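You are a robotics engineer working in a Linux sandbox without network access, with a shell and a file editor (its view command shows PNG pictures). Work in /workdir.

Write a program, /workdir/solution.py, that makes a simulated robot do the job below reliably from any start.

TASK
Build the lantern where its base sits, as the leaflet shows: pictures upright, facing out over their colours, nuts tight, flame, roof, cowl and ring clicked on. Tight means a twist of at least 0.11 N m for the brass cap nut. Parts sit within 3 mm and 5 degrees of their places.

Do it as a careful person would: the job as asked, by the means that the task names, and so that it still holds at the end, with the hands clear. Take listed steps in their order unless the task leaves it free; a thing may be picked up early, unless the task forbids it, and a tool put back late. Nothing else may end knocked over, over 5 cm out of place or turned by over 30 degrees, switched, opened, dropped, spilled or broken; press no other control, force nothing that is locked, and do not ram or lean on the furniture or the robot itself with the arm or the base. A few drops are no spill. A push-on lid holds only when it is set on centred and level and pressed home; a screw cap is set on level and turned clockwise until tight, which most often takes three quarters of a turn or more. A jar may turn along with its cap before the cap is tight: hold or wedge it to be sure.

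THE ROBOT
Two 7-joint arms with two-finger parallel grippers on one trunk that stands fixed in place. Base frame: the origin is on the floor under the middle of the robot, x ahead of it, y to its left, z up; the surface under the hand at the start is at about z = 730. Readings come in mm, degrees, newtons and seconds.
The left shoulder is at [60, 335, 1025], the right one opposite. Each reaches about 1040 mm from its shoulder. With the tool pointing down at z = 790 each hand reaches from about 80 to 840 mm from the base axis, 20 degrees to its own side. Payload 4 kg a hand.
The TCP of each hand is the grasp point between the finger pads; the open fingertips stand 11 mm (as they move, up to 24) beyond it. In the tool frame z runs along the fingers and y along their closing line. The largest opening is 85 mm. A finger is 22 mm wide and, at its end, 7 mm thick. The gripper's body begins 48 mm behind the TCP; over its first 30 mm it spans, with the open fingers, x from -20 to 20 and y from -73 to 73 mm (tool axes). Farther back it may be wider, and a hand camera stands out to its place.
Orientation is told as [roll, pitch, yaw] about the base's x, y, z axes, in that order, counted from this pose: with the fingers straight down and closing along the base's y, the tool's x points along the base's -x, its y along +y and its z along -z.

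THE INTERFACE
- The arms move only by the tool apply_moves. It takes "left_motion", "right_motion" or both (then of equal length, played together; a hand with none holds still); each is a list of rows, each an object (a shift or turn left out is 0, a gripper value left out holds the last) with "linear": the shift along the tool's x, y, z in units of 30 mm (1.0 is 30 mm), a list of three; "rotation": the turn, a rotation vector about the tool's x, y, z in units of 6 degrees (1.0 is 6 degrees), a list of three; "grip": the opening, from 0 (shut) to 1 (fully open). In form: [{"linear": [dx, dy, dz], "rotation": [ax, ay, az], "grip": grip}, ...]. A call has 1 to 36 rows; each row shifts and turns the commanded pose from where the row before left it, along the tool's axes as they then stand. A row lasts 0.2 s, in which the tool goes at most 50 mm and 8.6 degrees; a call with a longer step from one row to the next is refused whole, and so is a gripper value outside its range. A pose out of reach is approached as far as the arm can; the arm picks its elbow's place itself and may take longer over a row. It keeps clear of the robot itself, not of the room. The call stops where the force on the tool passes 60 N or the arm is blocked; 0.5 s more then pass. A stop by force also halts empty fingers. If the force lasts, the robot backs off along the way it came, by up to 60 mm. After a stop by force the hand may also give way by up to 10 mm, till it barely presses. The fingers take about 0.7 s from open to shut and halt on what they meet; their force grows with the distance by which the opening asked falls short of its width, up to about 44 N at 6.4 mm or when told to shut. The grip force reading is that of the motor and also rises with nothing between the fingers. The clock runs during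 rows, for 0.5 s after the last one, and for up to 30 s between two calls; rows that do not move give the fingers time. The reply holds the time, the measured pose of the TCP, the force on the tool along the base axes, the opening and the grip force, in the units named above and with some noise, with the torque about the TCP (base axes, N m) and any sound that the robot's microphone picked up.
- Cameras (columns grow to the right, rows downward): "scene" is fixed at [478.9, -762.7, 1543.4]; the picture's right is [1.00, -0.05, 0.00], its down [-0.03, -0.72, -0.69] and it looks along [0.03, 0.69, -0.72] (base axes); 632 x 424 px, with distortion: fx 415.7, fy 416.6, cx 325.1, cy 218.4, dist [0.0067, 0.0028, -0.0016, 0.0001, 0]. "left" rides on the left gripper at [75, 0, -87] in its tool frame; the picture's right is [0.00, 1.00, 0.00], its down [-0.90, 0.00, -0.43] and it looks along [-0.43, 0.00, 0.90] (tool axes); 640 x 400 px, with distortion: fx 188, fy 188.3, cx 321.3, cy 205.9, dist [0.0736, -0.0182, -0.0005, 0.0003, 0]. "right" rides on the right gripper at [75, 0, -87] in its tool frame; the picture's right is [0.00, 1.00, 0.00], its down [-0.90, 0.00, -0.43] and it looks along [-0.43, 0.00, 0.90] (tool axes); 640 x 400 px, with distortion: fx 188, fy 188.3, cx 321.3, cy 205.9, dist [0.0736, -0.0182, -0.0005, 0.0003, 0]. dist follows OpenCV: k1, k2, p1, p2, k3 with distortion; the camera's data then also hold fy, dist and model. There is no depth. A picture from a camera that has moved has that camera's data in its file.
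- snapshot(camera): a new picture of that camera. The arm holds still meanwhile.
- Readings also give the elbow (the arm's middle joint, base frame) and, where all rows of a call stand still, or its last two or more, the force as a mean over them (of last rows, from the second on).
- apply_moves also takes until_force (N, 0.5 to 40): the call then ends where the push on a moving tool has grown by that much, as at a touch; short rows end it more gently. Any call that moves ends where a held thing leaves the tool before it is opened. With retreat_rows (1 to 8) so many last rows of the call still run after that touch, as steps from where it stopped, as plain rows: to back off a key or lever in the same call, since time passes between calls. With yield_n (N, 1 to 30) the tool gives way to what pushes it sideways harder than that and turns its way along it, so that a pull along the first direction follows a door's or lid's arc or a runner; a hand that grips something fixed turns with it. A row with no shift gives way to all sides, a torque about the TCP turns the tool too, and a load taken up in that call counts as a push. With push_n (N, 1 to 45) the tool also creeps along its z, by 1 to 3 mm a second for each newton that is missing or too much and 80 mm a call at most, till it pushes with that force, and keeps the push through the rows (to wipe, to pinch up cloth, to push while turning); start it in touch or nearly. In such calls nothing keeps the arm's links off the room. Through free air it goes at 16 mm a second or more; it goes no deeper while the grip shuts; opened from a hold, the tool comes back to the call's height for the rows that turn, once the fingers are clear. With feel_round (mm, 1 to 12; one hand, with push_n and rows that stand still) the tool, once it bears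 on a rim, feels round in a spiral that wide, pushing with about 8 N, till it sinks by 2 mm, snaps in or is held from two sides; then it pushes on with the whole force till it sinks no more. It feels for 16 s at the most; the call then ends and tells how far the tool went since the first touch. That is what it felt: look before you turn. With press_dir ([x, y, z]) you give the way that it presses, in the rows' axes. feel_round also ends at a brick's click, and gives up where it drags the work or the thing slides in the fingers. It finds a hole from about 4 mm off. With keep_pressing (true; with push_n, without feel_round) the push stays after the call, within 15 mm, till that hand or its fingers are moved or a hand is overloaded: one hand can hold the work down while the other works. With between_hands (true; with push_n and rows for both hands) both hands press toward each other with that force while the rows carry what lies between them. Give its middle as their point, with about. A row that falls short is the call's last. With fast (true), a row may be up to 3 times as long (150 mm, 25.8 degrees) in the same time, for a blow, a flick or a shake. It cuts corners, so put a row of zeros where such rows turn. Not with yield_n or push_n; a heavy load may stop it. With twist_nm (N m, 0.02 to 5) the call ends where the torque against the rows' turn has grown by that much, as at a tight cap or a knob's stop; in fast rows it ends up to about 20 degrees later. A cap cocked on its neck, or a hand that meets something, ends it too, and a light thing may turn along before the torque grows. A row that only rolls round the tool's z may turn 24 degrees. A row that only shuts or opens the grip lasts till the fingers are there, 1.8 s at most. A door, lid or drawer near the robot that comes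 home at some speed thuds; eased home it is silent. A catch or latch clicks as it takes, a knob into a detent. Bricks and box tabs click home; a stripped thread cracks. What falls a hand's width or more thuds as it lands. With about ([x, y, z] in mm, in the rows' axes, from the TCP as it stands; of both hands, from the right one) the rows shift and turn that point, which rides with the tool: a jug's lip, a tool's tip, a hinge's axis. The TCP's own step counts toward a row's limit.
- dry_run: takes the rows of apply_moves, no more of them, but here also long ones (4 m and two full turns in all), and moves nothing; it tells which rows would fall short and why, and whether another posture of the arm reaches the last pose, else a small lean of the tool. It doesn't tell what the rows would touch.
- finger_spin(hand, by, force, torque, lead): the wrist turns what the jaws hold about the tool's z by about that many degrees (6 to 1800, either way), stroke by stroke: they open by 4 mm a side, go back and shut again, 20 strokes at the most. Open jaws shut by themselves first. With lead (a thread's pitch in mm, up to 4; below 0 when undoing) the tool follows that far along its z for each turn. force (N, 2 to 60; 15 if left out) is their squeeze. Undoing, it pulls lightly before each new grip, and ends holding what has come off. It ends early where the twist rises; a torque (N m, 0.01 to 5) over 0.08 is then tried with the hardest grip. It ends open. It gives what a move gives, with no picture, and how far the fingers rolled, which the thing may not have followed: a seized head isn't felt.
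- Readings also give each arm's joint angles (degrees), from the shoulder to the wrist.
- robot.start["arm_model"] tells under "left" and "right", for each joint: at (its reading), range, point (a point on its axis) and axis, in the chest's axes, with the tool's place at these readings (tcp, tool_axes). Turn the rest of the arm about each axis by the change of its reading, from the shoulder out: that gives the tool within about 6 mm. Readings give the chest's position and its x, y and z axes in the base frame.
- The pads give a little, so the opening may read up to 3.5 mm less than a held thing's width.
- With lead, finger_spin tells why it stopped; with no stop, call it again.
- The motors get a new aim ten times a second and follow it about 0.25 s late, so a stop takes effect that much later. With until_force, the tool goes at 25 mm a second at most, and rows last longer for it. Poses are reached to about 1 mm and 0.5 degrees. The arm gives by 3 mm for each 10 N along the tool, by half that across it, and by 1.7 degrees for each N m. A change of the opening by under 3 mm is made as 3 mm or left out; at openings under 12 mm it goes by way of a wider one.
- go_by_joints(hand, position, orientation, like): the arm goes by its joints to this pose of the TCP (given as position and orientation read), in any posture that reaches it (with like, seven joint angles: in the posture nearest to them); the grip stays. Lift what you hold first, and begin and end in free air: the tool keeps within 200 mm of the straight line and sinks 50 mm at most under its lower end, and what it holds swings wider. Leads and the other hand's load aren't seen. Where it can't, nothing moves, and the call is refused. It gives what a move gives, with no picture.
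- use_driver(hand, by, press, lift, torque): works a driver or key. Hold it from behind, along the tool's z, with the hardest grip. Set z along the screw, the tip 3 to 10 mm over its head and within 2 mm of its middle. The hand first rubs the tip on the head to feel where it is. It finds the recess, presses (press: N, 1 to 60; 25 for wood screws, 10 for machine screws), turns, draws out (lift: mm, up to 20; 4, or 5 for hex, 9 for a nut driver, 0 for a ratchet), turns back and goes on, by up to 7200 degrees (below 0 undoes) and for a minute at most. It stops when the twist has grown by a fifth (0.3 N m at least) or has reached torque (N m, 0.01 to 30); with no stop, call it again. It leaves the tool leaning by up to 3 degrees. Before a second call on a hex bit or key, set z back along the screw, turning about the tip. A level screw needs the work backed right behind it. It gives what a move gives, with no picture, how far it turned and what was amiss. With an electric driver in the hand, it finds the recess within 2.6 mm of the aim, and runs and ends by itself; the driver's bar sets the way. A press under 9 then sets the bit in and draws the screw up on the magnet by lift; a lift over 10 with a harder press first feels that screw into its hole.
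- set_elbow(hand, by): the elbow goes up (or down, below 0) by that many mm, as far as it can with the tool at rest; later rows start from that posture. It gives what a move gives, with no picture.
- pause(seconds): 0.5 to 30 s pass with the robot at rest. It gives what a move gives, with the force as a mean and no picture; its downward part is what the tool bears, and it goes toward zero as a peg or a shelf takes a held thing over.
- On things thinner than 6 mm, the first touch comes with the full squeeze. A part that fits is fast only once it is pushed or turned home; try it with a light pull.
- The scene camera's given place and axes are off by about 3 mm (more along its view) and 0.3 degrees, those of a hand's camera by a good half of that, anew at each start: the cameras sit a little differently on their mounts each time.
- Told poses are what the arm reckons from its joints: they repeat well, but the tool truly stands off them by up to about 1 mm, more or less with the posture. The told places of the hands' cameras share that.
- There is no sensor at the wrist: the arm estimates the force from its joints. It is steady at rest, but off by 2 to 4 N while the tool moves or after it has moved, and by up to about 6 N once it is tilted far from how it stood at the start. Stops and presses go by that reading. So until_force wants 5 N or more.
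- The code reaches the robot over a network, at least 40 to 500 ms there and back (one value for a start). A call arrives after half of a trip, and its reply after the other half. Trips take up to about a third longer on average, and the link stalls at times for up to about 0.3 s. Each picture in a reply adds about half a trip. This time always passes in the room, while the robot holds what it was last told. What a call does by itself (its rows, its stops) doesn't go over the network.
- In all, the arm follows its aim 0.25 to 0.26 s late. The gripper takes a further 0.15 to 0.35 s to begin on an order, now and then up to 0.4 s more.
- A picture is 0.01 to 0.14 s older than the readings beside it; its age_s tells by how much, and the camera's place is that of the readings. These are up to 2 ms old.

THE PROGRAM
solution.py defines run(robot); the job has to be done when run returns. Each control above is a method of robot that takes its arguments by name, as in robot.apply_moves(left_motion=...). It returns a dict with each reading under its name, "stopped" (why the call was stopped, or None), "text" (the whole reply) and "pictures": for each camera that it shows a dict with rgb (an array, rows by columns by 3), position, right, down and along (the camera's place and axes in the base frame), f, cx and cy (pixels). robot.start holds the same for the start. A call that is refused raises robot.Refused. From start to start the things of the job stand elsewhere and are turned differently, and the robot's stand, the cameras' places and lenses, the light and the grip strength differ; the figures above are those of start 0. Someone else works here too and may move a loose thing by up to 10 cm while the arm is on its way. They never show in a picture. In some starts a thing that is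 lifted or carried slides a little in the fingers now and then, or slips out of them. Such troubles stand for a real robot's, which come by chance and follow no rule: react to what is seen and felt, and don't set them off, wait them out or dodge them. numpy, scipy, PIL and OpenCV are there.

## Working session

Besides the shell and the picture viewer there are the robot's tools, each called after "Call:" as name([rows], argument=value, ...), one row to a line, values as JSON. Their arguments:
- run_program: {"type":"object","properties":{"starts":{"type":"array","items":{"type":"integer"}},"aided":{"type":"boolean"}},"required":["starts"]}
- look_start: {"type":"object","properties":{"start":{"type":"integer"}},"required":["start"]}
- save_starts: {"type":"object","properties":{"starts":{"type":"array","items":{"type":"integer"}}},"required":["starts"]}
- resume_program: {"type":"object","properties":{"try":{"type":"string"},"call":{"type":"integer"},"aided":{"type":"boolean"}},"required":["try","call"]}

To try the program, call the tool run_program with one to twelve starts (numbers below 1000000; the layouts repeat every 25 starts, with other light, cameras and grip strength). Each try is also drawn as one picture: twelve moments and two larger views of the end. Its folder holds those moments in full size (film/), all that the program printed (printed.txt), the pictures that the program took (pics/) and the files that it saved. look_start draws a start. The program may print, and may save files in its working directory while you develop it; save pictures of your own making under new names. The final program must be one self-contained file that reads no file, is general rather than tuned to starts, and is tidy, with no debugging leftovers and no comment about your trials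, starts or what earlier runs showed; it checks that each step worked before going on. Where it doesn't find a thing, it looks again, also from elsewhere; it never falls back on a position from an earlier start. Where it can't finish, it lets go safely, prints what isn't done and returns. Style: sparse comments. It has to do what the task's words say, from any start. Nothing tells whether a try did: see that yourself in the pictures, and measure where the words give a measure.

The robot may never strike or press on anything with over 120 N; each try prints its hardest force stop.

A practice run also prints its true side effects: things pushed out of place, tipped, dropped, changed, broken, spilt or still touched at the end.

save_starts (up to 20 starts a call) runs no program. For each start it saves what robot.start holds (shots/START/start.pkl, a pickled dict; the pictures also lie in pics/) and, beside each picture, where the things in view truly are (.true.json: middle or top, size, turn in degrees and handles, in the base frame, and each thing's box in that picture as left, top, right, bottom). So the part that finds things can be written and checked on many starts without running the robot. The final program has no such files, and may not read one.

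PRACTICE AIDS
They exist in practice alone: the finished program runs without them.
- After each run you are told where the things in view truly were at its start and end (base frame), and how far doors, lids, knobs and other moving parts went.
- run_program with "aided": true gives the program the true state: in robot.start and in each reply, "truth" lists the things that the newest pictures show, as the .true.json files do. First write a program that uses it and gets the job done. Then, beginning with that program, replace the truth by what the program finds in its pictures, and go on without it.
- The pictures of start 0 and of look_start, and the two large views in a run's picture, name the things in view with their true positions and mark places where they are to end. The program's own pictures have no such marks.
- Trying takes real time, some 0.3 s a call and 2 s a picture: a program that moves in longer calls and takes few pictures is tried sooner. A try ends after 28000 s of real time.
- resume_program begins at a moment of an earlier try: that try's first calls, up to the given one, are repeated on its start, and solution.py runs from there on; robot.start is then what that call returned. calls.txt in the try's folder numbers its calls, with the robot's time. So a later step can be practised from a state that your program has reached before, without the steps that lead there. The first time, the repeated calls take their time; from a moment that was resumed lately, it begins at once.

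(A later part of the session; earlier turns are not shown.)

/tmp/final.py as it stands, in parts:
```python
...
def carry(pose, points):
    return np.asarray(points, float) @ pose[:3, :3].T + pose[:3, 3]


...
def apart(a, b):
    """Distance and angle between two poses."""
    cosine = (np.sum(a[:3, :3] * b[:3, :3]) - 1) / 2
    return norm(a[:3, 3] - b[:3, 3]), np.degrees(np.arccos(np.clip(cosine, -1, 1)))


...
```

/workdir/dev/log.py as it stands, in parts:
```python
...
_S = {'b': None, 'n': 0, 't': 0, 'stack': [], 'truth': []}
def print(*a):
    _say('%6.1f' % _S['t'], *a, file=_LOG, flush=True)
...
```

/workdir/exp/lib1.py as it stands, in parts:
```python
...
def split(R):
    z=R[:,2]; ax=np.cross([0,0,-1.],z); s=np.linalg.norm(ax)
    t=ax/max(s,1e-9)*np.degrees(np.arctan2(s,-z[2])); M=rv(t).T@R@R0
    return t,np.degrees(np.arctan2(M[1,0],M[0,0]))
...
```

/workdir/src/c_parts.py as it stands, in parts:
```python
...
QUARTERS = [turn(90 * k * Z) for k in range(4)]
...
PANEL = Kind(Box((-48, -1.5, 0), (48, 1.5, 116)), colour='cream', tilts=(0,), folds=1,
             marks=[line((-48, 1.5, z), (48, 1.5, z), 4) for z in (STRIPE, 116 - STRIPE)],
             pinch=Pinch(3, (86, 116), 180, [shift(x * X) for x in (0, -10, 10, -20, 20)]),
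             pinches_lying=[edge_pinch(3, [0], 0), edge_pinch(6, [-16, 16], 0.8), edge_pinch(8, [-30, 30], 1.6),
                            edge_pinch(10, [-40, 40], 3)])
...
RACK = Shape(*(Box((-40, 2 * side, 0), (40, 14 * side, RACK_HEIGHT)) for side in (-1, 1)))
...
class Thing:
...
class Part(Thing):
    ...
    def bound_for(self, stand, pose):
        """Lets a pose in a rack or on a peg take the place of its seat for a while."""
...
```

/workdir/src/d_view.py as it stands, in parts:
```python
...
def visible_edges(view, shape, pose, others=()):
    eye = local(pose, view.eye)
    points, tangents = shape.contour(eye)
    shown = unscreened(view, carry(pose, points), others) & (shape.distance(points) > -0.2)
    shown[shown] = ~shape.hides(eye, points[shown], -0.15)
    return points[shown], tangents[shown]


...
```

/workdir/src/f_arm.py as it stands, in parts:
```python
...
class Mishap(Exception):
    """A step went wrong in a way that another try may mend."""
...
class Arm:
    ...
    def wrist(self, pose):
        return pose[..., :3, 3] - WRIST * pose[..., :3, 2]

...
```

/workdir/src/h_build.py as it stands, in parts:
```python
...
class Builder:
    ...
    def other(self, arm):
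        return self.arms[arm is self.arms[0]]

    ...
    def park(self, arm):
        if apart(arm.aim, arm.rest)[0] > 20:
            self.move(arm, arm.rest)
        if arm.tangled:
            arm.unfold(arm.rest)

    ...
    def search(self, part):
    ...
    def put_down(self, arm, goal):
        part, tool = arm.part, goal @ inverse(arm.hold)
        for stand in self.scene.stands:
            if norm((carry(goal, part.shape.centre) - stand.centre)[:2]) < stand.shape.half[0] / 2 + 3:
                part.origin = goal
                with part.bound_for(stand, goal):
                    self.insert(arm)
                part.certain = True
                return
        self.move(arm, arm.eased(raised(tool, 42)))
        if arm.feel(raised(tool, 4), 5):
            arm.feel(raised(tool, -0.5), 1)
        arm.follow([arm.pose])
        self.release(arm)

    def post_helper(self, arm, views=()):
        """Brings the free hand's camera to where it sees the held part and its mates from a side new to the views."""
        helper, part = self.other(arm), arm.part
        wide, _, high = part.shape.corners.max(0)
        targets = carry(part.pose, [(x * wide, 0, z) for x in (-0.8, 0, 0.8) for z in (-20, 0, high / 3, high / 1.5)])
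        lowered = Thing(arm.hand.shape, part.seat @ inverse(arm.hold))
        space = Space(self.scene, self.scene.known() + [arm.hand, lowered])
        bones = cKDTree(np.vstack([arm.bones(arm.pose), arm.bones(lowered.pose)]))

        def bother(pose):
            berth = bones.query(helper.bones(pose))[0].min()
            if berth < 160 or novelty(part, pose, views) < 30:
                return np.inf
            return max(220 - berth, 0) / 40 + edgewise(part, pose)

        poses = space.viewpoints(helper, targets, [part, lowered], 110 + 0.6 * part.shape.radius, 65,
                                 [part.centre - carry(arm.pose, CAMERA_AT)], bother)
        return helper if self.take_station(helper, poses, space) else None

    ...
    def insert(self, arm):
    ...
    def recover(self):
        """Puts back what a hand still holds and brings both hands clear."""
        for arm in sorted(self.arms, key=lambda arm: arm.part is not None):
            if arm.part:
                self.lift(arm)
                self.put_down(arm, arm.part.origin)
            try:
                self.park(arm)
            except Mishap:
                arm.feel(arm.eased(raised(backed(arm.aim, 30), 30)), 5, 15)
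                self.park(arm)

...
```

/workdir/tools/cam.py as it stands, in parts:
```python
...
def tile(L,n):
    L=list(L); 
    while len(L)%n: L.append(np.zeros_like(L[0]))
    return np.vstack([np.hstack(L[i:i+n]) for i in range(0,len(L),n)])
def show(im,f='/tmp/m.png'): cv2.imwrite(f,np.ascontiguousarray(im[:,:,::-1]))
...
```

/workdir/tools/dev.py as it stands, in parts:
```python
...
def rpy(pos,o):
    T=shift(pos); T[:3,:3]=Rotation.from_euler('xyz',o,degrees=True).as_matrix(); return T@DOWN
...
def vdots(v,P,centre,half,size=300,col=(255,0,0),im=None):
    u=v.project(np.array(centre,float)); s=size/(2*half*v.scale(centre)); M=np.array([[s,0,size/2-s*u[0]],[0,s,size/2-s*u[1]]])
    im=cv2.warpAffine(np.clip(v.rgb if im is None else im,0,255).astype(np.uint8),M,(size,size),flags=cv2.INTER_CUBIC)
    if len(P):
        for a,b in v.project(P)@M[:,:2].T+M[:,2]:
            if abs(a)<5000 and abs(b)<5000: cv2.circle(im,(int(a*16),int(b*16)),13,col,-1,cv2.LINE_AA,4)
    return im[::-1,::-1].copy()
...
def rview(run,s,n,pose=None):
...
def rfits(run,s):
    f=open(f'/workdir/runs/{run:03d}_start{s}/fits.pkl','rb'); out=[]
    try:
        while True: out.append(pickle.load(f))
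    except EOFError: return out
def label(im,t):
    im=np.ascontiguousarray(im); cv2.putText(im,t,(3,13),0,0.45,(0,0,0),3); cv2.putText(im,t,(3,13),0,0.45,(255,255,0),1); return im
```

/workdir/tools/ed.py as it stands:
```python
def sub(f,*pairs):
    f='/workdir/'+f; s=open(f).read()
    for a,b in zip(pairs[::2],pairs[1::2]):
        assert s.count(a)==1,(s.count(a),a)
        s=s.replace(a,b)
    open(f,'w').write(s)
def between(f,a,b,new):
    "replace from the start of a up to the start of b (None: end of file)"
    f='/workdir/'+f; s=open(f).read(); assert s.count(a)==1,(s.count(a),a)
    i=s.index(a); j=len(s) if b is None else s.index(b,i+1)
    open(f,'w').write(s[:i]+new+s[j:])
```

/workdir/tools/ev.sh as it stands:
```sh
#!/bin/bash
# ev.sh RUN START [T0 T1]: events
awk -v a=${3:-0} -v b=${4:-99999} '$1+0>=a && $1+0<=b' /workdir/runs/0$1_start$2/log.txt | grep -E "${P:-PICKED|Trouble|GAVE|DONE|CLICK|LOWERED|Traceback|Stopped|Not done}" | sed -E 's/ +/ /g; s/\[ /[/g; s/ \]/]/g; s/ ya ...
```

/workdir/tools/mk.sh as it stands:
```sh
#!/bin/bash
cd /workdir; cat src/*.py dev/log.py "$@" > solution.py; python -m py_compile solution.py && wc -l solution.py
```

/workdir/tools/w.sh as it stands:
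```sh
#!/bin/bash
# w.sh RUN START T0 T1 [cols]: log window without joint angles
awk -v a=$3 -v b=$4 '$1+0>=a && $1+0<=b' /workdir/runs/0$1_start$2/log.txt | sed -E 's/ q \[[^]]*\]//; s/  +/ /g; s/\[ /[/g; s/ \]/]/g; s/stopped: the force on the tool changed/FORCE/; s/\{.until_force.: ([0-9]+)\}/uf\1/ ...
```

```bash
cd /workdir && awk '$1+0>=365 && $1+0<=412' runs/028_start805/log.txt | grep -v "look\|  fit" | sed -E 's/ +/ /g; s/M \[[^]]*\]//; s/F \[[^]]*\]//' | cut -c1-250
```

```text
 366.2 r move 15 [662.1 26.6 888. ] [ -0.1 9. -129.9]   g 25.2 44.0 q [ 20 59 -30 46 24 71 10]
 371.9 l post_helper 19 [526.6 24.5 886.1] [ 0.2 39.9 -179.5]   g 85.3 0.1 q [ 36 34 -18 112 84 39 -121]
 372.9 r sight 1 [662.4 26.1 888.9] [ 0. 9.2 -129.9]   g 25.2 44.2 q [ 19 59 -30 46 24 71 10]
 373.8 r sight 1 [662.4 26.1 888.8] [ 0. 9.2 -129.9]   g 25.2 43.4 q [ 19 59 -30 46 24 71 10]
 378.3 l post_helper 13 [600.8 -10.3 791.1] [ -0.1 60.1 -149.9]   g 85.3 0.0 q [ 53 66 -6 78 78 69 -141]
 379.3 r sight 1 [662.4 26.1 888.9] [ 0. 9.2 -129.9]   g 25.2 44.0 q [ 19 59 -30 46 24 71 10]
 379.3 held BATTERY [46, 47, 48] sup 0.45 d [ 1.5 2.2 -2.5] rot [ 2.3 -2. -0. ] off [ 0.1 -0. 0.2] [ 0.1 -0.9 0.1] [ 0.1 -1.1 0.3] cpu 1
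 379.3 SIGHT battery part [661.7 25.7 823.5] t3.2@-131 seat [660.5 23.7 758. ] t0.0@0 yaw 0.0/-0.0 TRUE-est [0.3 0.4 0.5] tilt 0/3.2 yaw 113.0
 383.1 r insert 5 {'until_force': 7} [663.5 27.1 865.7] [ -0.2 6.1 -130. ]   g 25.2 43.7 q [ 21 62 -28 41 24 75 11]
 384.2 r insert 2 [663.4 27.1 864.8] [ -0.2 6.1 -130. ]   g 25.2 44.1 q [ 21 62 -28 41 24 74 11]
 385.3 r insert 2 [663.9 26.1 863.5] [ -0.2 6.1 -130. ]   g 25.2 43.8 q [ 21 62 -28 41 24 74 11]
 386.4 r insert 2 [664. 26.1 862.3] [ -0.2 6.1 -130. ]   g 25.2 44.1 q [ 21 63 -28 41 24 74 11]
 388.5 r lower 36 {'until_force': 7} [664.5 26.8 859.1] [ -0.2 6.1 -130. ]   g 25.2 44.1 q [ 21 63 -28 41 24 74 11] stopped in row 6 (right hand): the force on the tool changed by as much as was asked; the commanded pose now lies on the row's line, a
 390.6 r lower 36 {'until_force': 7} [664.5 27.5 856.2] [ -0.3 6. -130. ]   g 25.2 43.1 q [ 21 63 -28 41 24 74 11] stopped in row 7 (right hand): the force on the tool changed by as much as was asked; the commanded pose now lies on the row's line, as
 397.6 r lower 36 {'until_force': 7} [662.9 26.1 823.7] [ 0. 5.9 -130. ]   g 25.2 43.9 q [ 21 64 -27 44 24 70 10] stopped in row 31 (right hand): the force on the tool changed by as much as was asked; the commanded pose now lies on the row's line, as
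 399.5 r lower 12 {'until_force': 7} [662.9 26.1 823.6] [ 0. 5.9 -130. ]   g 25.2 43.6 q [ 21 64 -27 45 24 69 10] stopped in row 6 (right hand): the force on the tool changed by as much as was asked; the commanded pose now lies on the row's line, as 
 399.5 LOWERED battery proud 0.4 TRUE-est [0.3 0.2 0.6] tilt 2/0.1 yaw 113.0
 400.8 r release 1 [663. 25.6 823.4] [ 0. 5.9 -130. ]   g 36.0 0.1 q [ 21 64 -27 45 24 69 10]
 402.6 r release 5 [663.1 25.4 868.7] [ 0. 5.9 -129.9]   g 36.0 0.1 q [ 22 62 -27 41 23 75 11]
 402.6 DONE battery real 569 TRUE-est [-1.1 -2. 0.9] tilt 0/0.0 yaw 113.0
 402.6 SHORT left install/locate/inspect/park/move 22 left hand would fall short: row 1, 2, 3 (row 1: the arm would meet the other arm; short by 12.0 mm and 0.0 degrees; another posture of the arm reaches the last pose) real 57
 402.6 SHORT left install/locate/inspect/park/move 4 arm; short by 81.0 mm and 0.0 degrees; no clear posture reaches the last pose from here; it does with the tool turned by [1.0, -24.0, -18.0] degrees about the base axes) real 57
 402.6 Trouble: the left hand has no clear way.
 402.6 SHORT left recover/park/move 22 left hand would fall short: row 1, 2, 3 (row 1: the arm would meet the other arm; short by 12.0 mm and 0.0 degrees; another posture of the arm reaches the last pose) real 58
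 402.6 SHORT left recover/park/move 4 arm; short by 81.0 mm and 0.0 degrees; no clear posture reaches the last pose from here; it does with the tool turned by [1.0, -24.0, -18.0] degrees about the base axes) real 59
 408.0 l recover 11 {'until_force': 15} [578.5 -23.8 837.2] [ 0. 60. -149.9]   g 85.3 0.1 q [ 55 61 -8 80 75 72 -138]
 408.0 SHORT left recover/park/move 22 left hand would fall short: row 4 (row 4: the arm would meet the robot's body; short by 10.0 mm and 1.0 degrees; another posture of the arm reaches the last pose) real 59
 408.0 SHORT left recover/park/move 10 r arm; short by 33.0 mm and 0.0 degrees; no clear posture reaches the last pose from here; it does with the tool turned by [15.0, -26.0, 0.0] degrees about the base axes) real 59
 408.0 SHORT left recover/park/move 10 arm; short by 227.0 mm and 0.0 degrees; no clear posture reaches the last pose from here; it does with the tool turned by [2.0, -12.0, -8.0] degrees about the base axes) real 60
 408.0 SHORT left recover/park/move 10 arm; short by 97.0 mm and 0.0 degrees; no clear posture reaches the last pose from here; it does with the tool turned by [14.0, -27.0, -2.0] degrees about the base axes) real 60
```

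```bash
cd /workdir && P='fit|held|SIGHT|LOWERED|PICKED' C=190 tools/ev.sh 28 600 1070 1215;  tools/w.sh 28 600 1140 1160 | cut -c1-130; P='SIGHT|LOWERED' C=190 tools/ev.sh 28 600 1740 1790; cat > /tmp/a.py <<'E'
import sys,re; sys.path.insert(0,'/workdir/tools')
from dev import *
F=[f for f in rfits(28,600) if f[4][-1]=='sight' and 'recover' in f[4]]
i=[k for k,f in enumerate(F) if f[0]=='PANEL'][2]
f,m=F[i],F[i-1]; L=[]
for n,p in f[1]:
    v=rview(28,600,n,p)
    P=np.vstack([carry(p,visible_edges(v,k,p,others=o)[0]) for k,p,o in [(PANEL,f[3][0],[]),(RACK,m[3][0],[Thing(PANEL,f[3][0])])]])
    L+=[label(vdots(v,P,carry(m[3][0],25*Z),60,520),str(n)),vdots(v,P[:1],carry(m[3][0],25*Z),60,520)]
show(tile(L[::2]+L[1::2],3))
E
OMP_NUM_THREADS=1 python /tmp/a.py
```

```text
1080.7 fit PANEL [104] sup 0.58 d [1. -0.2 0.] rot [0.1 -0.4 0.7] -> [666.7 164.7 738.6] t0.5@-171 off
1091.6 PICKED flower panel left cost 0.9 width 3 open 21 lean 18->18 T [-0.4 0.3 0.2] tilt 0/0.5
1108.6 fit POST [105, 106, 107] sup 0.55 d [0.3 -0.8 0.1] rot [-0.2 -0.2 0.5] -> [715.9 29.1 750.7] t0.2@134 off [-0.6 -0.2 0.5] [0.1 0.8 0.6] [-0.3 0.1 0.9]
1108.6 fit POST [105, 106, 107] sup 0.55 d [-0. 0.1 -0.2] rot [0.1 -0.2 -0.1] -> [605.6 30. 750.4] t0.2@-162 off [-0.6 -0.2 0.5] [0.1 0.8 0.6] [-0.3 0.1 0.9]
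1108.6 held PANEL [105, 106, 107] sup 0.62 d [0.2 0.5 -0.1] rot [0.2 -0.2 -0.1] off [-0.6 -0.2 0.5] [0.1 0.8 0.6] [-0.3 0.1 0.9] cpu 2
1108.6 SIGHT flower panel part [661.2 29.8 907.] t0.6@-177 seat [661. 29.8 758.1] t0.0@0 yaw 0.3/-0.3 T [-0.6 0.2 0.1] tilt 0/0.6
1140.7 fit None [108, 109, 110] sup 0.62 d [0. -0. 0.1] rot [-0.1 -0.3 -0.5] -> [665.7 164.9 738.7] t0.3@163 off [0.3 0.1 0.] [0.8 0. -0.1] [1. 0.2 0.7]
1140.7 held PANEL [108, 109, 110] sup 0.63 d [-0.3 0.6 0.1] rot [0.1 0.2 -0.1] off [0.3 0.1 0.] [0.8 0. -0.1] [1. 0.2 0.7] cpu 2
1140.7 SIGHT flower panel part [666.3 164.9 788.7] t0.9@178 seat [666.3 164.9 738.6] t0.5@-171 yaw 90.9/90.7 T [-0.4 0.1 0.3] tilt 1/0.9
1153.1 LOWERED flower panel proud 20.0 T [-1. 0.2 0.4] tilt 0/0.2
1154.1 fit None [111, 112] sup 0.55 d [-0. -0.1 0.] rot [0. -0.1 -0.3] -> [665.7 164.8 738.6] t0.1@-163 off [-1. 0.6 -0.] [0.5 0.3 1.1]
1154.1 held PANEL [111, 112] sup 0.63 d [-0.3 -0.8 1.] rot [-0.1 0.1 0.1] off [-1. 0.6 -0.] [0.5 0.3 1.1] cpu 2
1154.1 SIGHT flower panel part [667. 164.2 759.6] t0.1@-153 seat [667.7 164.3 738.6] t0.5@-171 yaw 91.0/90.7 T [-0.9 0.8 -0.6] tilt 0/0.1
1158.7 LOWERED flower panel proud 20.9 T [-0.1 0.7 -0.5] tilt 0/0.1
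1168.1 fit None [113, 114, 115] sup 0.59 d [-0.3 -0.1 -0.2] rot [-0.2 -0.1 -0.7] -> [665.4 164.8 738.4] t0.2@120 off [-1. 0.4 -0.] [0.8 0.3 0.8] [0.5 -0. 0.1]
1168.1 held PANEL [113, 114, 115] sup 0.65 d [-0.1 -0.3 0.3] rot [0. 0.1 0.] off [-1. 0.4 -0.] [0.8 0.3 0.8] [0.5 -0. 0.1] cpu 2
1168.1 SIGHT flower panel part [667.4 164.7 765.7] t0.2@-169 seat [667.4 164.5 738.6] t0.5@-171 yaw 91.0/90.7 T [-1.2 0.4 0.3] tilt 0/0.2
1179.7 LOWERED flower panel proud 20.4 T [-0.6 0.2 -0.1] tilt 1/0.6
1180.7 fit None [116, 117] sup 0.53 d [-0. -0.1 -0.] rot [0. 0.1 0.5] -> [665.7 164.8 738.6] t0.1@-4 off [0.2 0.4 0.1] [0.6 -0.2 -0.4]
1180.7 held PANEL [116, 117] sup 0.68 d [-0.6 0.2 -1.] rot [0. 0.2 0.] off [0.2 0.4 0.1] [0.6 -0.2 -0.4] cpu 2
1180.7 SIGHT flower panel part [667.8 164.3 758.] t0.5@-157 seat [666.5 164.4 738.6] t0.5@-171 yaw 90.4/90.7 T [-1.4 -0.1 1.] tilt 1/0.5
1185.3 LOWERED flower panel proud 19.5 T [-0.4 -0. 1.] tilt 1/0.5
1194.8 fit None [118, 119, 120] sup 0.59 d [-0.1 -0.1 -0.4] rot [-0.2 -0.1 -0.2] -> [665.6 164.8 738.2] t0.2@128 off [0. -0.1 0.] [0.7 -0.2 -0.3] [1.3 0.2 0.7]
1194.8 held PANEL [118, 119, 120] sup 0.65 d [-0.4 0.3 0.] rot [-0. 0.2 -0.] off [0. -0.1 0.] [0.7 -0.2 -0.3] [1.3 0.2 0.7] cpu 2
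1194.8 SIGHT flower panel part [667.5 164.6 766.2] t0.6@-173 seat [666.5 165. 738.6] t0.5@-171 yaw 90.4/90.7 T [-0.9 -0.6 0.8] tilt 1/0.6
1206.8 LOWERED flower panel proud 20.1 T [-0.9 -0.7 0.3] tilt 1/0.6
1207.8 fit None [121, 122] sup 0.54 d [-0.1 -0.2 0.] rot [-0. -0.2 -0.6] -> [665.6 164.7 738.6] t0.2@162 off [-0.4 0.1 -0.] [1.3 0.3 0.6]
1207.8 held PANEL [121, 122] sup 0.59 d [-0. -0.5 0.] rot [-0. 0. 0.1] off [-0.4 0.1 -0.] [1.3 0.3 0.6] cpu 2
1207.8 SIGHT flower panel part [666.4 164.1 758.8] t0.5@-173 seat [666.9 164.6 738.6] t0.5@-171 yaw 90.9/90.7 T [-0.9 -0.1 0.2] tilt 1/0.5
1212.4 LOWERED flower panel proud 20.1 T [-0.7 0.1 0.2] tilt 1/0.5
1140.7 l sight 1 [664.6 161.7 897.3] [1.1 17.8 -88.7] F [-0.3 1. -1.2] g 2.9 38.5
1140.7 fit None [108, 109, 110] sup 0.62 d [0. -0. 0.1] rot [-0.1 -0.3 -0.5] -> [665.7 164.9 738.7] t0.3@163 off [0.3 0.1 0.] [0.8
1140.7 held PANEL [108, 109, 110] sup 0.63 d [-0.3 0.6 0.1] rot [0.1 0.2 -0.1] off [0.3 0.1 0.] [0.8 0. -0.1] [1. 0.2 0.7] cpu 2
1140.7 SIGHT flower panel part [666.3 164.9 788.7] t0.9@178 seat [666.3 164.9 738.6] t0.5@-171 yaw 90.9/90.7 TRUE-est [-0.4 0.1 0.
1145.3 l insert 5 uf7 [665.6 161.9 873.7] [0.4 18. -88.9] F [0.5 1.3 0.4] g 2.9 38.0
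1146.5 l insert 2 [666.1 160.9 872.8] [0.4 18. -88.9] F [0.5 1.2 0.7] g 2.9 38.3
1147.7 l insert 2 [665.9 161.9 871.5] [0.4 18. -88.9] F [0.3 1.5 0.] g 2.9 38.6
1148.9 l insert 2 [665.9 162. 869.5] [0.4 18. -88.9] F [-0.1 1.3 -0.2] g 2.9 38.4
1151.2 l lower 29 uf7 [666.5 161.6 867.2] [0.4 18. -88.9] F [-0.2 1.2 0.5] g 2.9 38.9 stopped in row 7 (left hand): the force on t
1153.1 l lower 27 uf7 [666.8 161.4 867.2] [0.4 18. -88.9] F [-0.5 1.5 0.7] g 2.9 38.3 stopped in row 5 (left hand): the force on t
1153.1 LOWERED flower panel proud 20.0 TRUE-est [-1. 0.2 0.4] tilt 0/0.2 yaw -89.0
1154.1 l sight 1 [666.8 161.5 867.2] [0.4 18. -88.9] F [-0.5 1.7 0.3] g 2.9 38.3
1154.1 fit None [111, 112] sup 0.55 d [-0. -0.1 0.] rot [0. -0.1 -0.3] -> [665.7 164.8 738.6] t0.1@-163 off [-1. 0.6 -0.] [0.5 0.3
1154.1 held PANEL [111, 112] sup 0.63 d [-0.3 -0.8 1.] rot [-0.1 0.1 0.1] off [-1. 0.6 -0.] [0.5 0.3 1.1] cpu 2
1154.1 SIGHT flower panel part [667. 164.2 759.6] t0.1@-153 seat [667.7 164.3 738.6] t0.5@-171 yaw 91.0/90.7 TRUE-est [-0.9 0.8 -0
1158.7 l lower 27 uf7 [667. 161.6 867.1] [0.4 18. -88.9] F [-0.7 1.9 0.2] g 2.9 38.4 stopped in row 6 (left hand): the force on th
1158.7 LOWERED flower panel proud 20.9 TRUE-est [-0.1 0.7 -0.5] tilt 0/0.1 yaw -89.0
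1159.9 l insert 2 uf12 [666.6 162. 873.9] [0.4 18. -88.9] F [-0.7 1.2 -0.4] g 2.9 38.7
1741.1 SIGHT flower panel part [666.6 165.4 765.3] t0.4@-160 seat [667.1 164.6 738.6] t0.5@-171 yaw 90.8/90.7 T [-0.2 -0.3 0.7] tilt 0/0.4
1752.8 LOWERED flower panel proud 19.8 T [-1. -0.6 0.6] tilt 0/0.4
1753.8 SIGHT flower panel part [667. 163.2 758.6] t0.2@-163 seat [667.5 164.5 738.7] t0.5@-171 yaw 90.8/90.7 T [-0.7 -0.1 0.4] tilt 0/0.2
1758.2 LOWERED flower panel proud 19.9 T [-0.2 -0.1 0.4] tilt 0/0.2
1767.9 SIGHT flower panel part [666.6 163.4 765.6] t0.4@-161 seat [667.1 164.9 738.6] t0.5@-171 yaw 90.8/90.7 T [-0.2 -0.3 0.4] tilt 0/0.4
1784.5 LOWERED flower panel proud -0.2 T [-0.6 0.2 0.6] tilt 0/0.5
```

View /tmp/m.png

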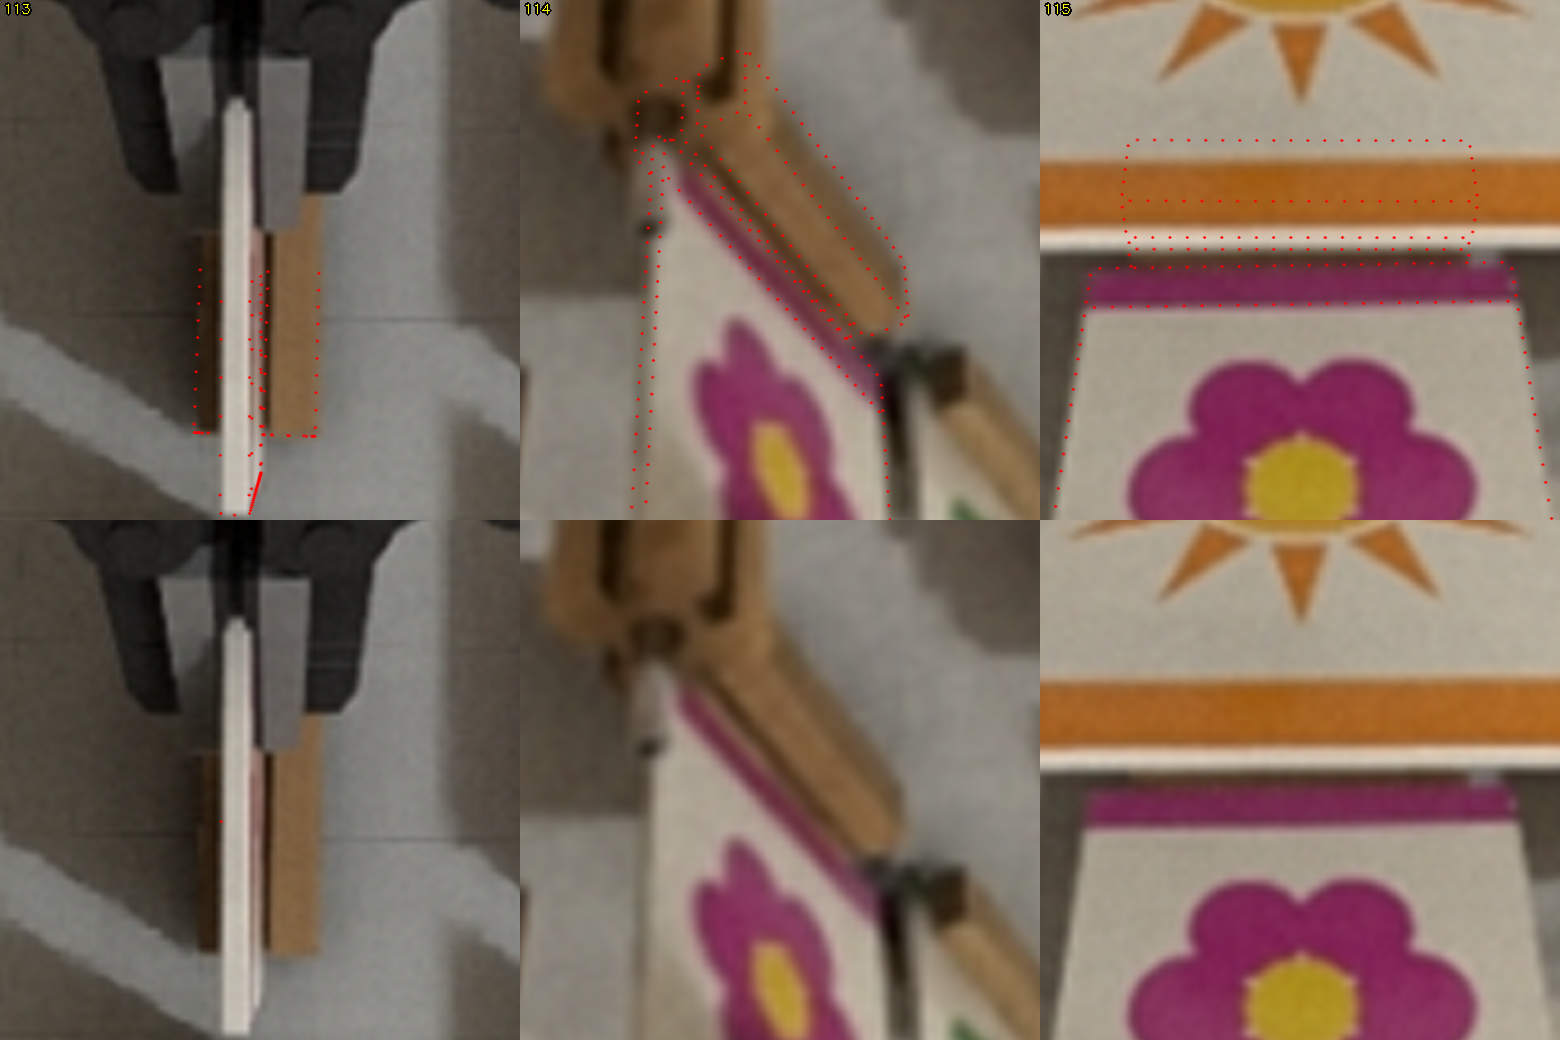

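```bash
cd /workdir && awk '$1+0>=540 && $1+0<=590' runs/028_start800/log.txt | grep -E "post_helper|SHORT|recover|Trouble" | sed -E 's/ +/ /g; s/M \[[^]]*\]//; s/F \[[^]]*\]//' | cut -c1-230; echo; awk '$1+0>=2066 && $1+0<=2110' runs/028_start800/log.txt | grep -v look | sed -E 's/ +/ /g; s/M \[[^]]*\]//; s/F \[[^]]*\]//' | cut -c1-230; echo; P='fit|Trouble|trace' C=150 tools/ev.sh 28 800 1026 1075; grep -c DONE runs/028_start8[01]0/log.txt; grep -h "DONE ring" runs/028_start8[01]0/log.txt runs/027*/log.txt | cut -c1-40
```

```text
 542.3 SHORT left install/insert/post_helper 20 left hand would fall short: row 18, 19, 20 (row 18: the arm would meet the other arm; short by 27.0 mm and 3.0 degrees; another posture of the arm reaches the last pose) real 78
 549.5 l post_helper 20 [448.5 -22. 892.2] [ 0.9 60.1 -179.5]   g 84.8 0.1 q [ 53 44 -25 121 102 72 -157]
 554.0 l post_helper 12 [579. -70.3 798.6] [ 0.9 74.8 -149.3]   g 84.8 0.1 q [ 59 77 -12 64 87 88 -142]
 570.2 SHORT left install/press/grip_seated/park/move 24 14, 15, 16, 17, 18, 19, 20, 21, 22, 23, 24 (row 1: the arm would meet the other arm; short by 222.0 mm and 0.0 degrees; another posture of the arm reaches the last pose) rea
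 570.2 SHORT left install/press/grip_seated/park/move 11 er arm; short by 20.0 mm and 0.0 degrees; no clear posture reaches the last pose from here; it does with the tool turned by [8.0, -8.0, 10.0] degrees about the base axes) re
 570.2 SHORT left install/press/grip_seated/park/move 10 er arm; short by 52.0 mm and 0.0 degrees; no clear posture reaches the last pose from here; it does with the tool turned by [7.0, -7.0, 11.0] degrees about the base axes) re
 570.2 Trouble: the left hand has no clear way.
 570.2 SHORT left recover/park/move 24 14, 15, 16, 17, 18, 19, 20, 21, 22, 23, 24 (row 1: the arm would meet the other arm; short by 222.0 mm and 0.0 degrees; another posture of the arm reaches the last pose) real 82
 570.2 SHORT left recover/park/move 11 er arm; short by 20.0 mm and 0.0 degrees; no clear posture reaches the last pose from here; it does with the tool turned by [8.0, -8.0, 10.0] degrees about the base axes) real 82
 570.2 SHORT left recover/park/move 10 er arm; short by 52.0 mm and 0.0 degrees; no clear posture reaches the last pose from here; it does with the tool turned by [7.0, -7.0, 11.0] degrees about the base axes) real 83
 574.6 l recover 10 {'until_force': 15} [553.4 -84.8 836.6] [ 0.8 74.8 -149.4]   g 84.8 0.0 q [ 61 73 -13 66 85 91 -140]

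2066.5 l lower 12 {'until_force': 7} [714.7 29.8 916.8] [ 0.1 9.1 160. ]   g 20.5 41.7 q [ 22 59 -12 36 11 77 -8] stopped in row 7 (left hand): the force on the tool changed by as much as was asked; the commanded pose now lies on 
2066.5 LOWERED cap nut proud 0.8 TRUE-est [ 0. -0.3 -0.8] tilt 0/0.2 yaw 174.0
2067.7 l release 1 [714.7 29.8 916.7] [ 0.1 9.1 160. ]   g 31.4 0.1 q [ 22 59 -12 36 11 77 -8]
2069.4 l release 5 [714.6 29.8 960.8] [ 0.1 9.1 160. ]   g 31.4 0.1 q [ 22 59 -11 28 11 85 -8]
2069.4 fit NUT [192, 193] sup 0.61 d [ 0.9 -1.5 0.4] rot [-0.7 -0.2 -0. ]
2074.1 r move 18 [ 444.9 -524.7 1001.8] [ 0. -0.2 179.7]   g 85.1 0.0 q [ 21 53 102 93 128 -98 -101]
2074.1 Trouble: the robot refused a move: it found no way there; nothing moved.
2078.9 l move 20 [ 448.4 525.1 1001.6] [ -0.1 -0.2 -179.9]   g 31.4 0.0 q [-30 20 -4 91 2 70 25]
2093.2 r unfold go_by_joints [ 447.6 -525. 999. ] [ 0. 0.2 -179.9]   g 85.1 0.1 q [-34 20 -9 91 3 69 24]
2093.2 UNFOLDED right recover/park
2098.0 l move 20 [714.1 31.9 961.9] [ 0.5 7.6 160.2]   g 31.4 0.1 q [ 22 61 -11 23 10 89 -7]
2099.0 l grip_seated 2 [713.7 31.5 942.6] [ 0.4 5.8 160.2]   g 31.4 0.1 q [ 23 64 -10 20 10 91 -6]
2100.6 l grip_seated 5 {'until_force': 7} [713.6 32. 921.4] [ -0.2 3.8 160.1]   g 31.4 0.1 q [ 23 67 -10 16 10 93 -6]
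2101.6 l grip_seated 2 [713. 31.5 920.7] [ -0.2 3.8 160.1]   g 31.4 0.0 q [ 23 67 -10 16 10 93 -6]
2102.6 l grip_seated 2 [713.3 31.4 918.5] [ -0.2 3.8 160.1]   g 31.4 0.0 q [ 23 67 -10 17 10 93 -6]
2103.6 l grip_seated 2 [713.2 31.3 917.6] [ -0.2 3.8 160.1]   g 31.4 0.0 q [ 23 67 -10 17 10 92 -6]
2105.0 l grip_seated 1 [712.7 30.3 917.8] [ -0.1 3.8 160.1]   g 20.5 41.8 q [ 23 67 -10 17 10 92 -6]

1029.4 fit PANEL [110, 111] sup 0.30 d [-2. 1.3 -0.5] rot [0.4 0.9 -0.4]
1029.4 Trouble: the flower panel is not seen in its seat.
1067.4 trace flower panel [112, 113, 114] 60 score 0.68 [662. 166.3 797.] tilt 3 yaw -90 normal 93 cpu 12
runs/028_start800/log.txt:20
runs/028_start810/log.txt:20
3572.4 DONE ring real 5681 
3772.7 DONE ring real 5900 
2808.1 DONE ring real 5608 
2643.2 DONE ring real 5248 
2610.8 DONE ring real 5435 
2580.2 DONE ring real 5217 
2789.2 DONE ring real 5694 
2666.2 DONE ring real 5213 
2588.0 DONE ring real 5371 
2724.0 DONE ring real 5308 
2559.6 DONE ring real 5102 
2804.4 DONE ring real 5499 
```

```bash
cd /workdir && cat > /tmp/a.py <<'E'
import sys,re; sys.path.insert(0,'/workdir/tools')
from dev import *
for pat in ('02[137]','028'):
    W=[]
    for f in sorted(glob.glob('/workdir/runs/%s_start*/log.txt'%pat)):
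        last={}; L=open(f).readlines()
        for i,l in enumerate(L):
            if m:=re.search(r' ([lr]) (\w+) \d+ (?:\{.*?\})? *\[(.*?)\] \[(.*?)\]',l):
                p=rpy(np.array(m[3].split(),float),np.array(m[4].split(),float)); w=p[:3,3]-309.5*p[:3,2]; last[m[1]]=w
                if m[2]=='post_helper':
                    s=1 if m[1]=='l' else -1; o=last['r' if s>0 else 'l']; bad=0
                    for k in L[i+1:]:
                        if 'SHORT' in k and 'park' in k and k.split('SHORT ')[1][0]==m[1]: bad=1
                        if re.search(r'  %s \w+ '%m[1],k): break
                    W.append((s*w[1],s*(w[1]-o[1]),bad))
    W=np.array(W); print(pat,len(W),np.percentile(W[:,0],[0,1,5,25,50]).round(),np.percentile(W[:,1],[0,1,5,25,50]).round(),'bad',W[W[:,2]>0,:2].round().tolist())
E
python /tmp/a.py
```

```text
02[137] 719 [-348. -254. -180.  -28.  231.] [-226. -177. -136.    4.  313.] bad [[-224.0, -150.0]]
028 212 [-284. -283. -223.  -26.  173.] [-210. -193. -162.    5.  246.] bad [[-219.0, -210.0], [-145.0, -133.0]]
```

```bash
cd /workdir && cat > /tmp/e.py <<'E'
import sys; sys.path.insert(0,'/workdir/tools')
from ed import *
sub('src/h_build.py','''        helper, part = self.other(arm), arm.part
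''','''        helper, part = self.other(arm), arm.part
        self.park(helper)  # coming from its rest, it has a way back
''','''        for arm in sorted(self.arms, key=lambda arm: arm.part is not None):
''','''        for arm in sorted(self.arms, key=lambda arm: (arm.part is not None, -arm.wrist(arm.pose)[2])):
''','''                part.origin = goal
                with part.bound_for(stand, goal):
''','''                part.origin = next((square for square in stand.seat @ QUARTERS if apart(square, goal)[1] < 10), goal)
                with part.bound_for(stand, part.origin):
''','''"""Puts back what a hand still holds and brings both hands clear."""''','''"""Puts back what a hand still holds and brings both hands clear, the upper one first."""''')
E
python /tmp/e.py; grep -n "def post_helper" -A22 src/h_build.py; grep -n "def sight" -A12 src/h_build.py
```

```text
293:    def post_helper(self, arm, views=()):
294-        """Brings the free hand's camera to where it sees the held part and its mates from a side new to the views."""
295-        helper, part = self.other(arm), arm.part
296-        self.park(helper)  # coming from its rest, it has a way back
297-        wide, _, high = part.shape.corners.max(0)
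298-        targets = carry(part.pose, [(x * wide, 0, z) for x in (-0.8, 0, 0.8) for z in (-20, 0, high / 3, high / 1.5)])
299-        lowered = Thing(arm.hand.shape, part.seat @ inverse(arm.hold))
300-        space = Space(self.scene, self.scene.known() + [arm.hand, lowered])
301-        bones = cKDTree(np.vstack([arm.bones(arm.pose), arm.bones(lowered.pose)]))
302-
303-        def bother(pose):
304-            berth = bones.query(helper.bones(pose))[0].min()
305-            if berth < 160 or novelty(part, pose, views) < 30:
306-                return np.inf
307-            return max(220 - berth, 0) / 40 + edgewise(part, pose)
308-
309-        poses = space.viewpoints(helper, targets, [part, lowered], 110 + 0.6 * part.shape.radius, 65,
310-                                 [part.centre - carry(arm.pose, CAMERA_AT)], bother)
311-        return helper if self.take_station(helper, poses, space) else None
312-
313-    def lower(self, arm, seat):
314-        """Slides the held part down to its seat; returns how far above that it stops."""
315-        legs = [(arm.part.entry - 17, 1.2), (10, 5)] if arm.part.guided else []
194:    def sight(self, arm, helper, afresh=False):
195-        """Measures the held part and its mates in the same pictures; returns its seat as the mates truly stand.
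196-
197-        Afresh, it adds a picture from elsewhere and sets the earlier measurements aside.
198-        """
199-        arm.come_to_rest()
200-        part, views = arm.part, [hand.look() for hand in (arm, helper) if hand]
201-        if afresh and helper and self.post_helper(arm, views[1:]):
202-            arm.come_to_rest()
203-            views.append(helper.look())
204-            arm.hold = arm.first_hold
205-        things = self.scene.known(None, part.seat[:3, 3], 200) + [Thing(finger_shape(round(arm.gap)), arm.pose)]
206-        for view in views:
```

```bash
cd /workdir && cat > exp/x29.py <<'E'


# experiment: every sighting afresh; one panel is put back once; nuts are left loose
_sight0 = Builder.sight
_backs = set()
def _sight1(self, arm, helper, afresh=None):
    back = 'recover' in _S['stack'] or 'put_down' in _S['stack']
    seat = _sight0(self, arm, helper, afresh if back else afresh is not None)
    if not back and not _backs and arm.part.name[:3] == ('flo', 'wav', 'sun', 'lea')[_START % 4]:
        _backs.add(1)
        raise Mishap('TEST put back')
    return seat
Builder.sight = _sight1
Builder.tighten = lambda self, nut: None
LIMIT, REAL = 3500, 6000
E
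tools/mk.sh exp/x29.py; OMP_NUM_THREADS=1 python tools/smoke.py 8 | grep -v strain | tail -3; awk 'length>120' src/*.py
```

```text
2311 solution.py
 835.1     l insert 5 {'until_force': 7} [665.  112.5 874.8] [ -0.  18. -90.] F [0 0 0] M [0, 0, 0] g 3 0 q [1 1 1 1 1 1 1]
20
sim 1792 calls 648 pics 193
```

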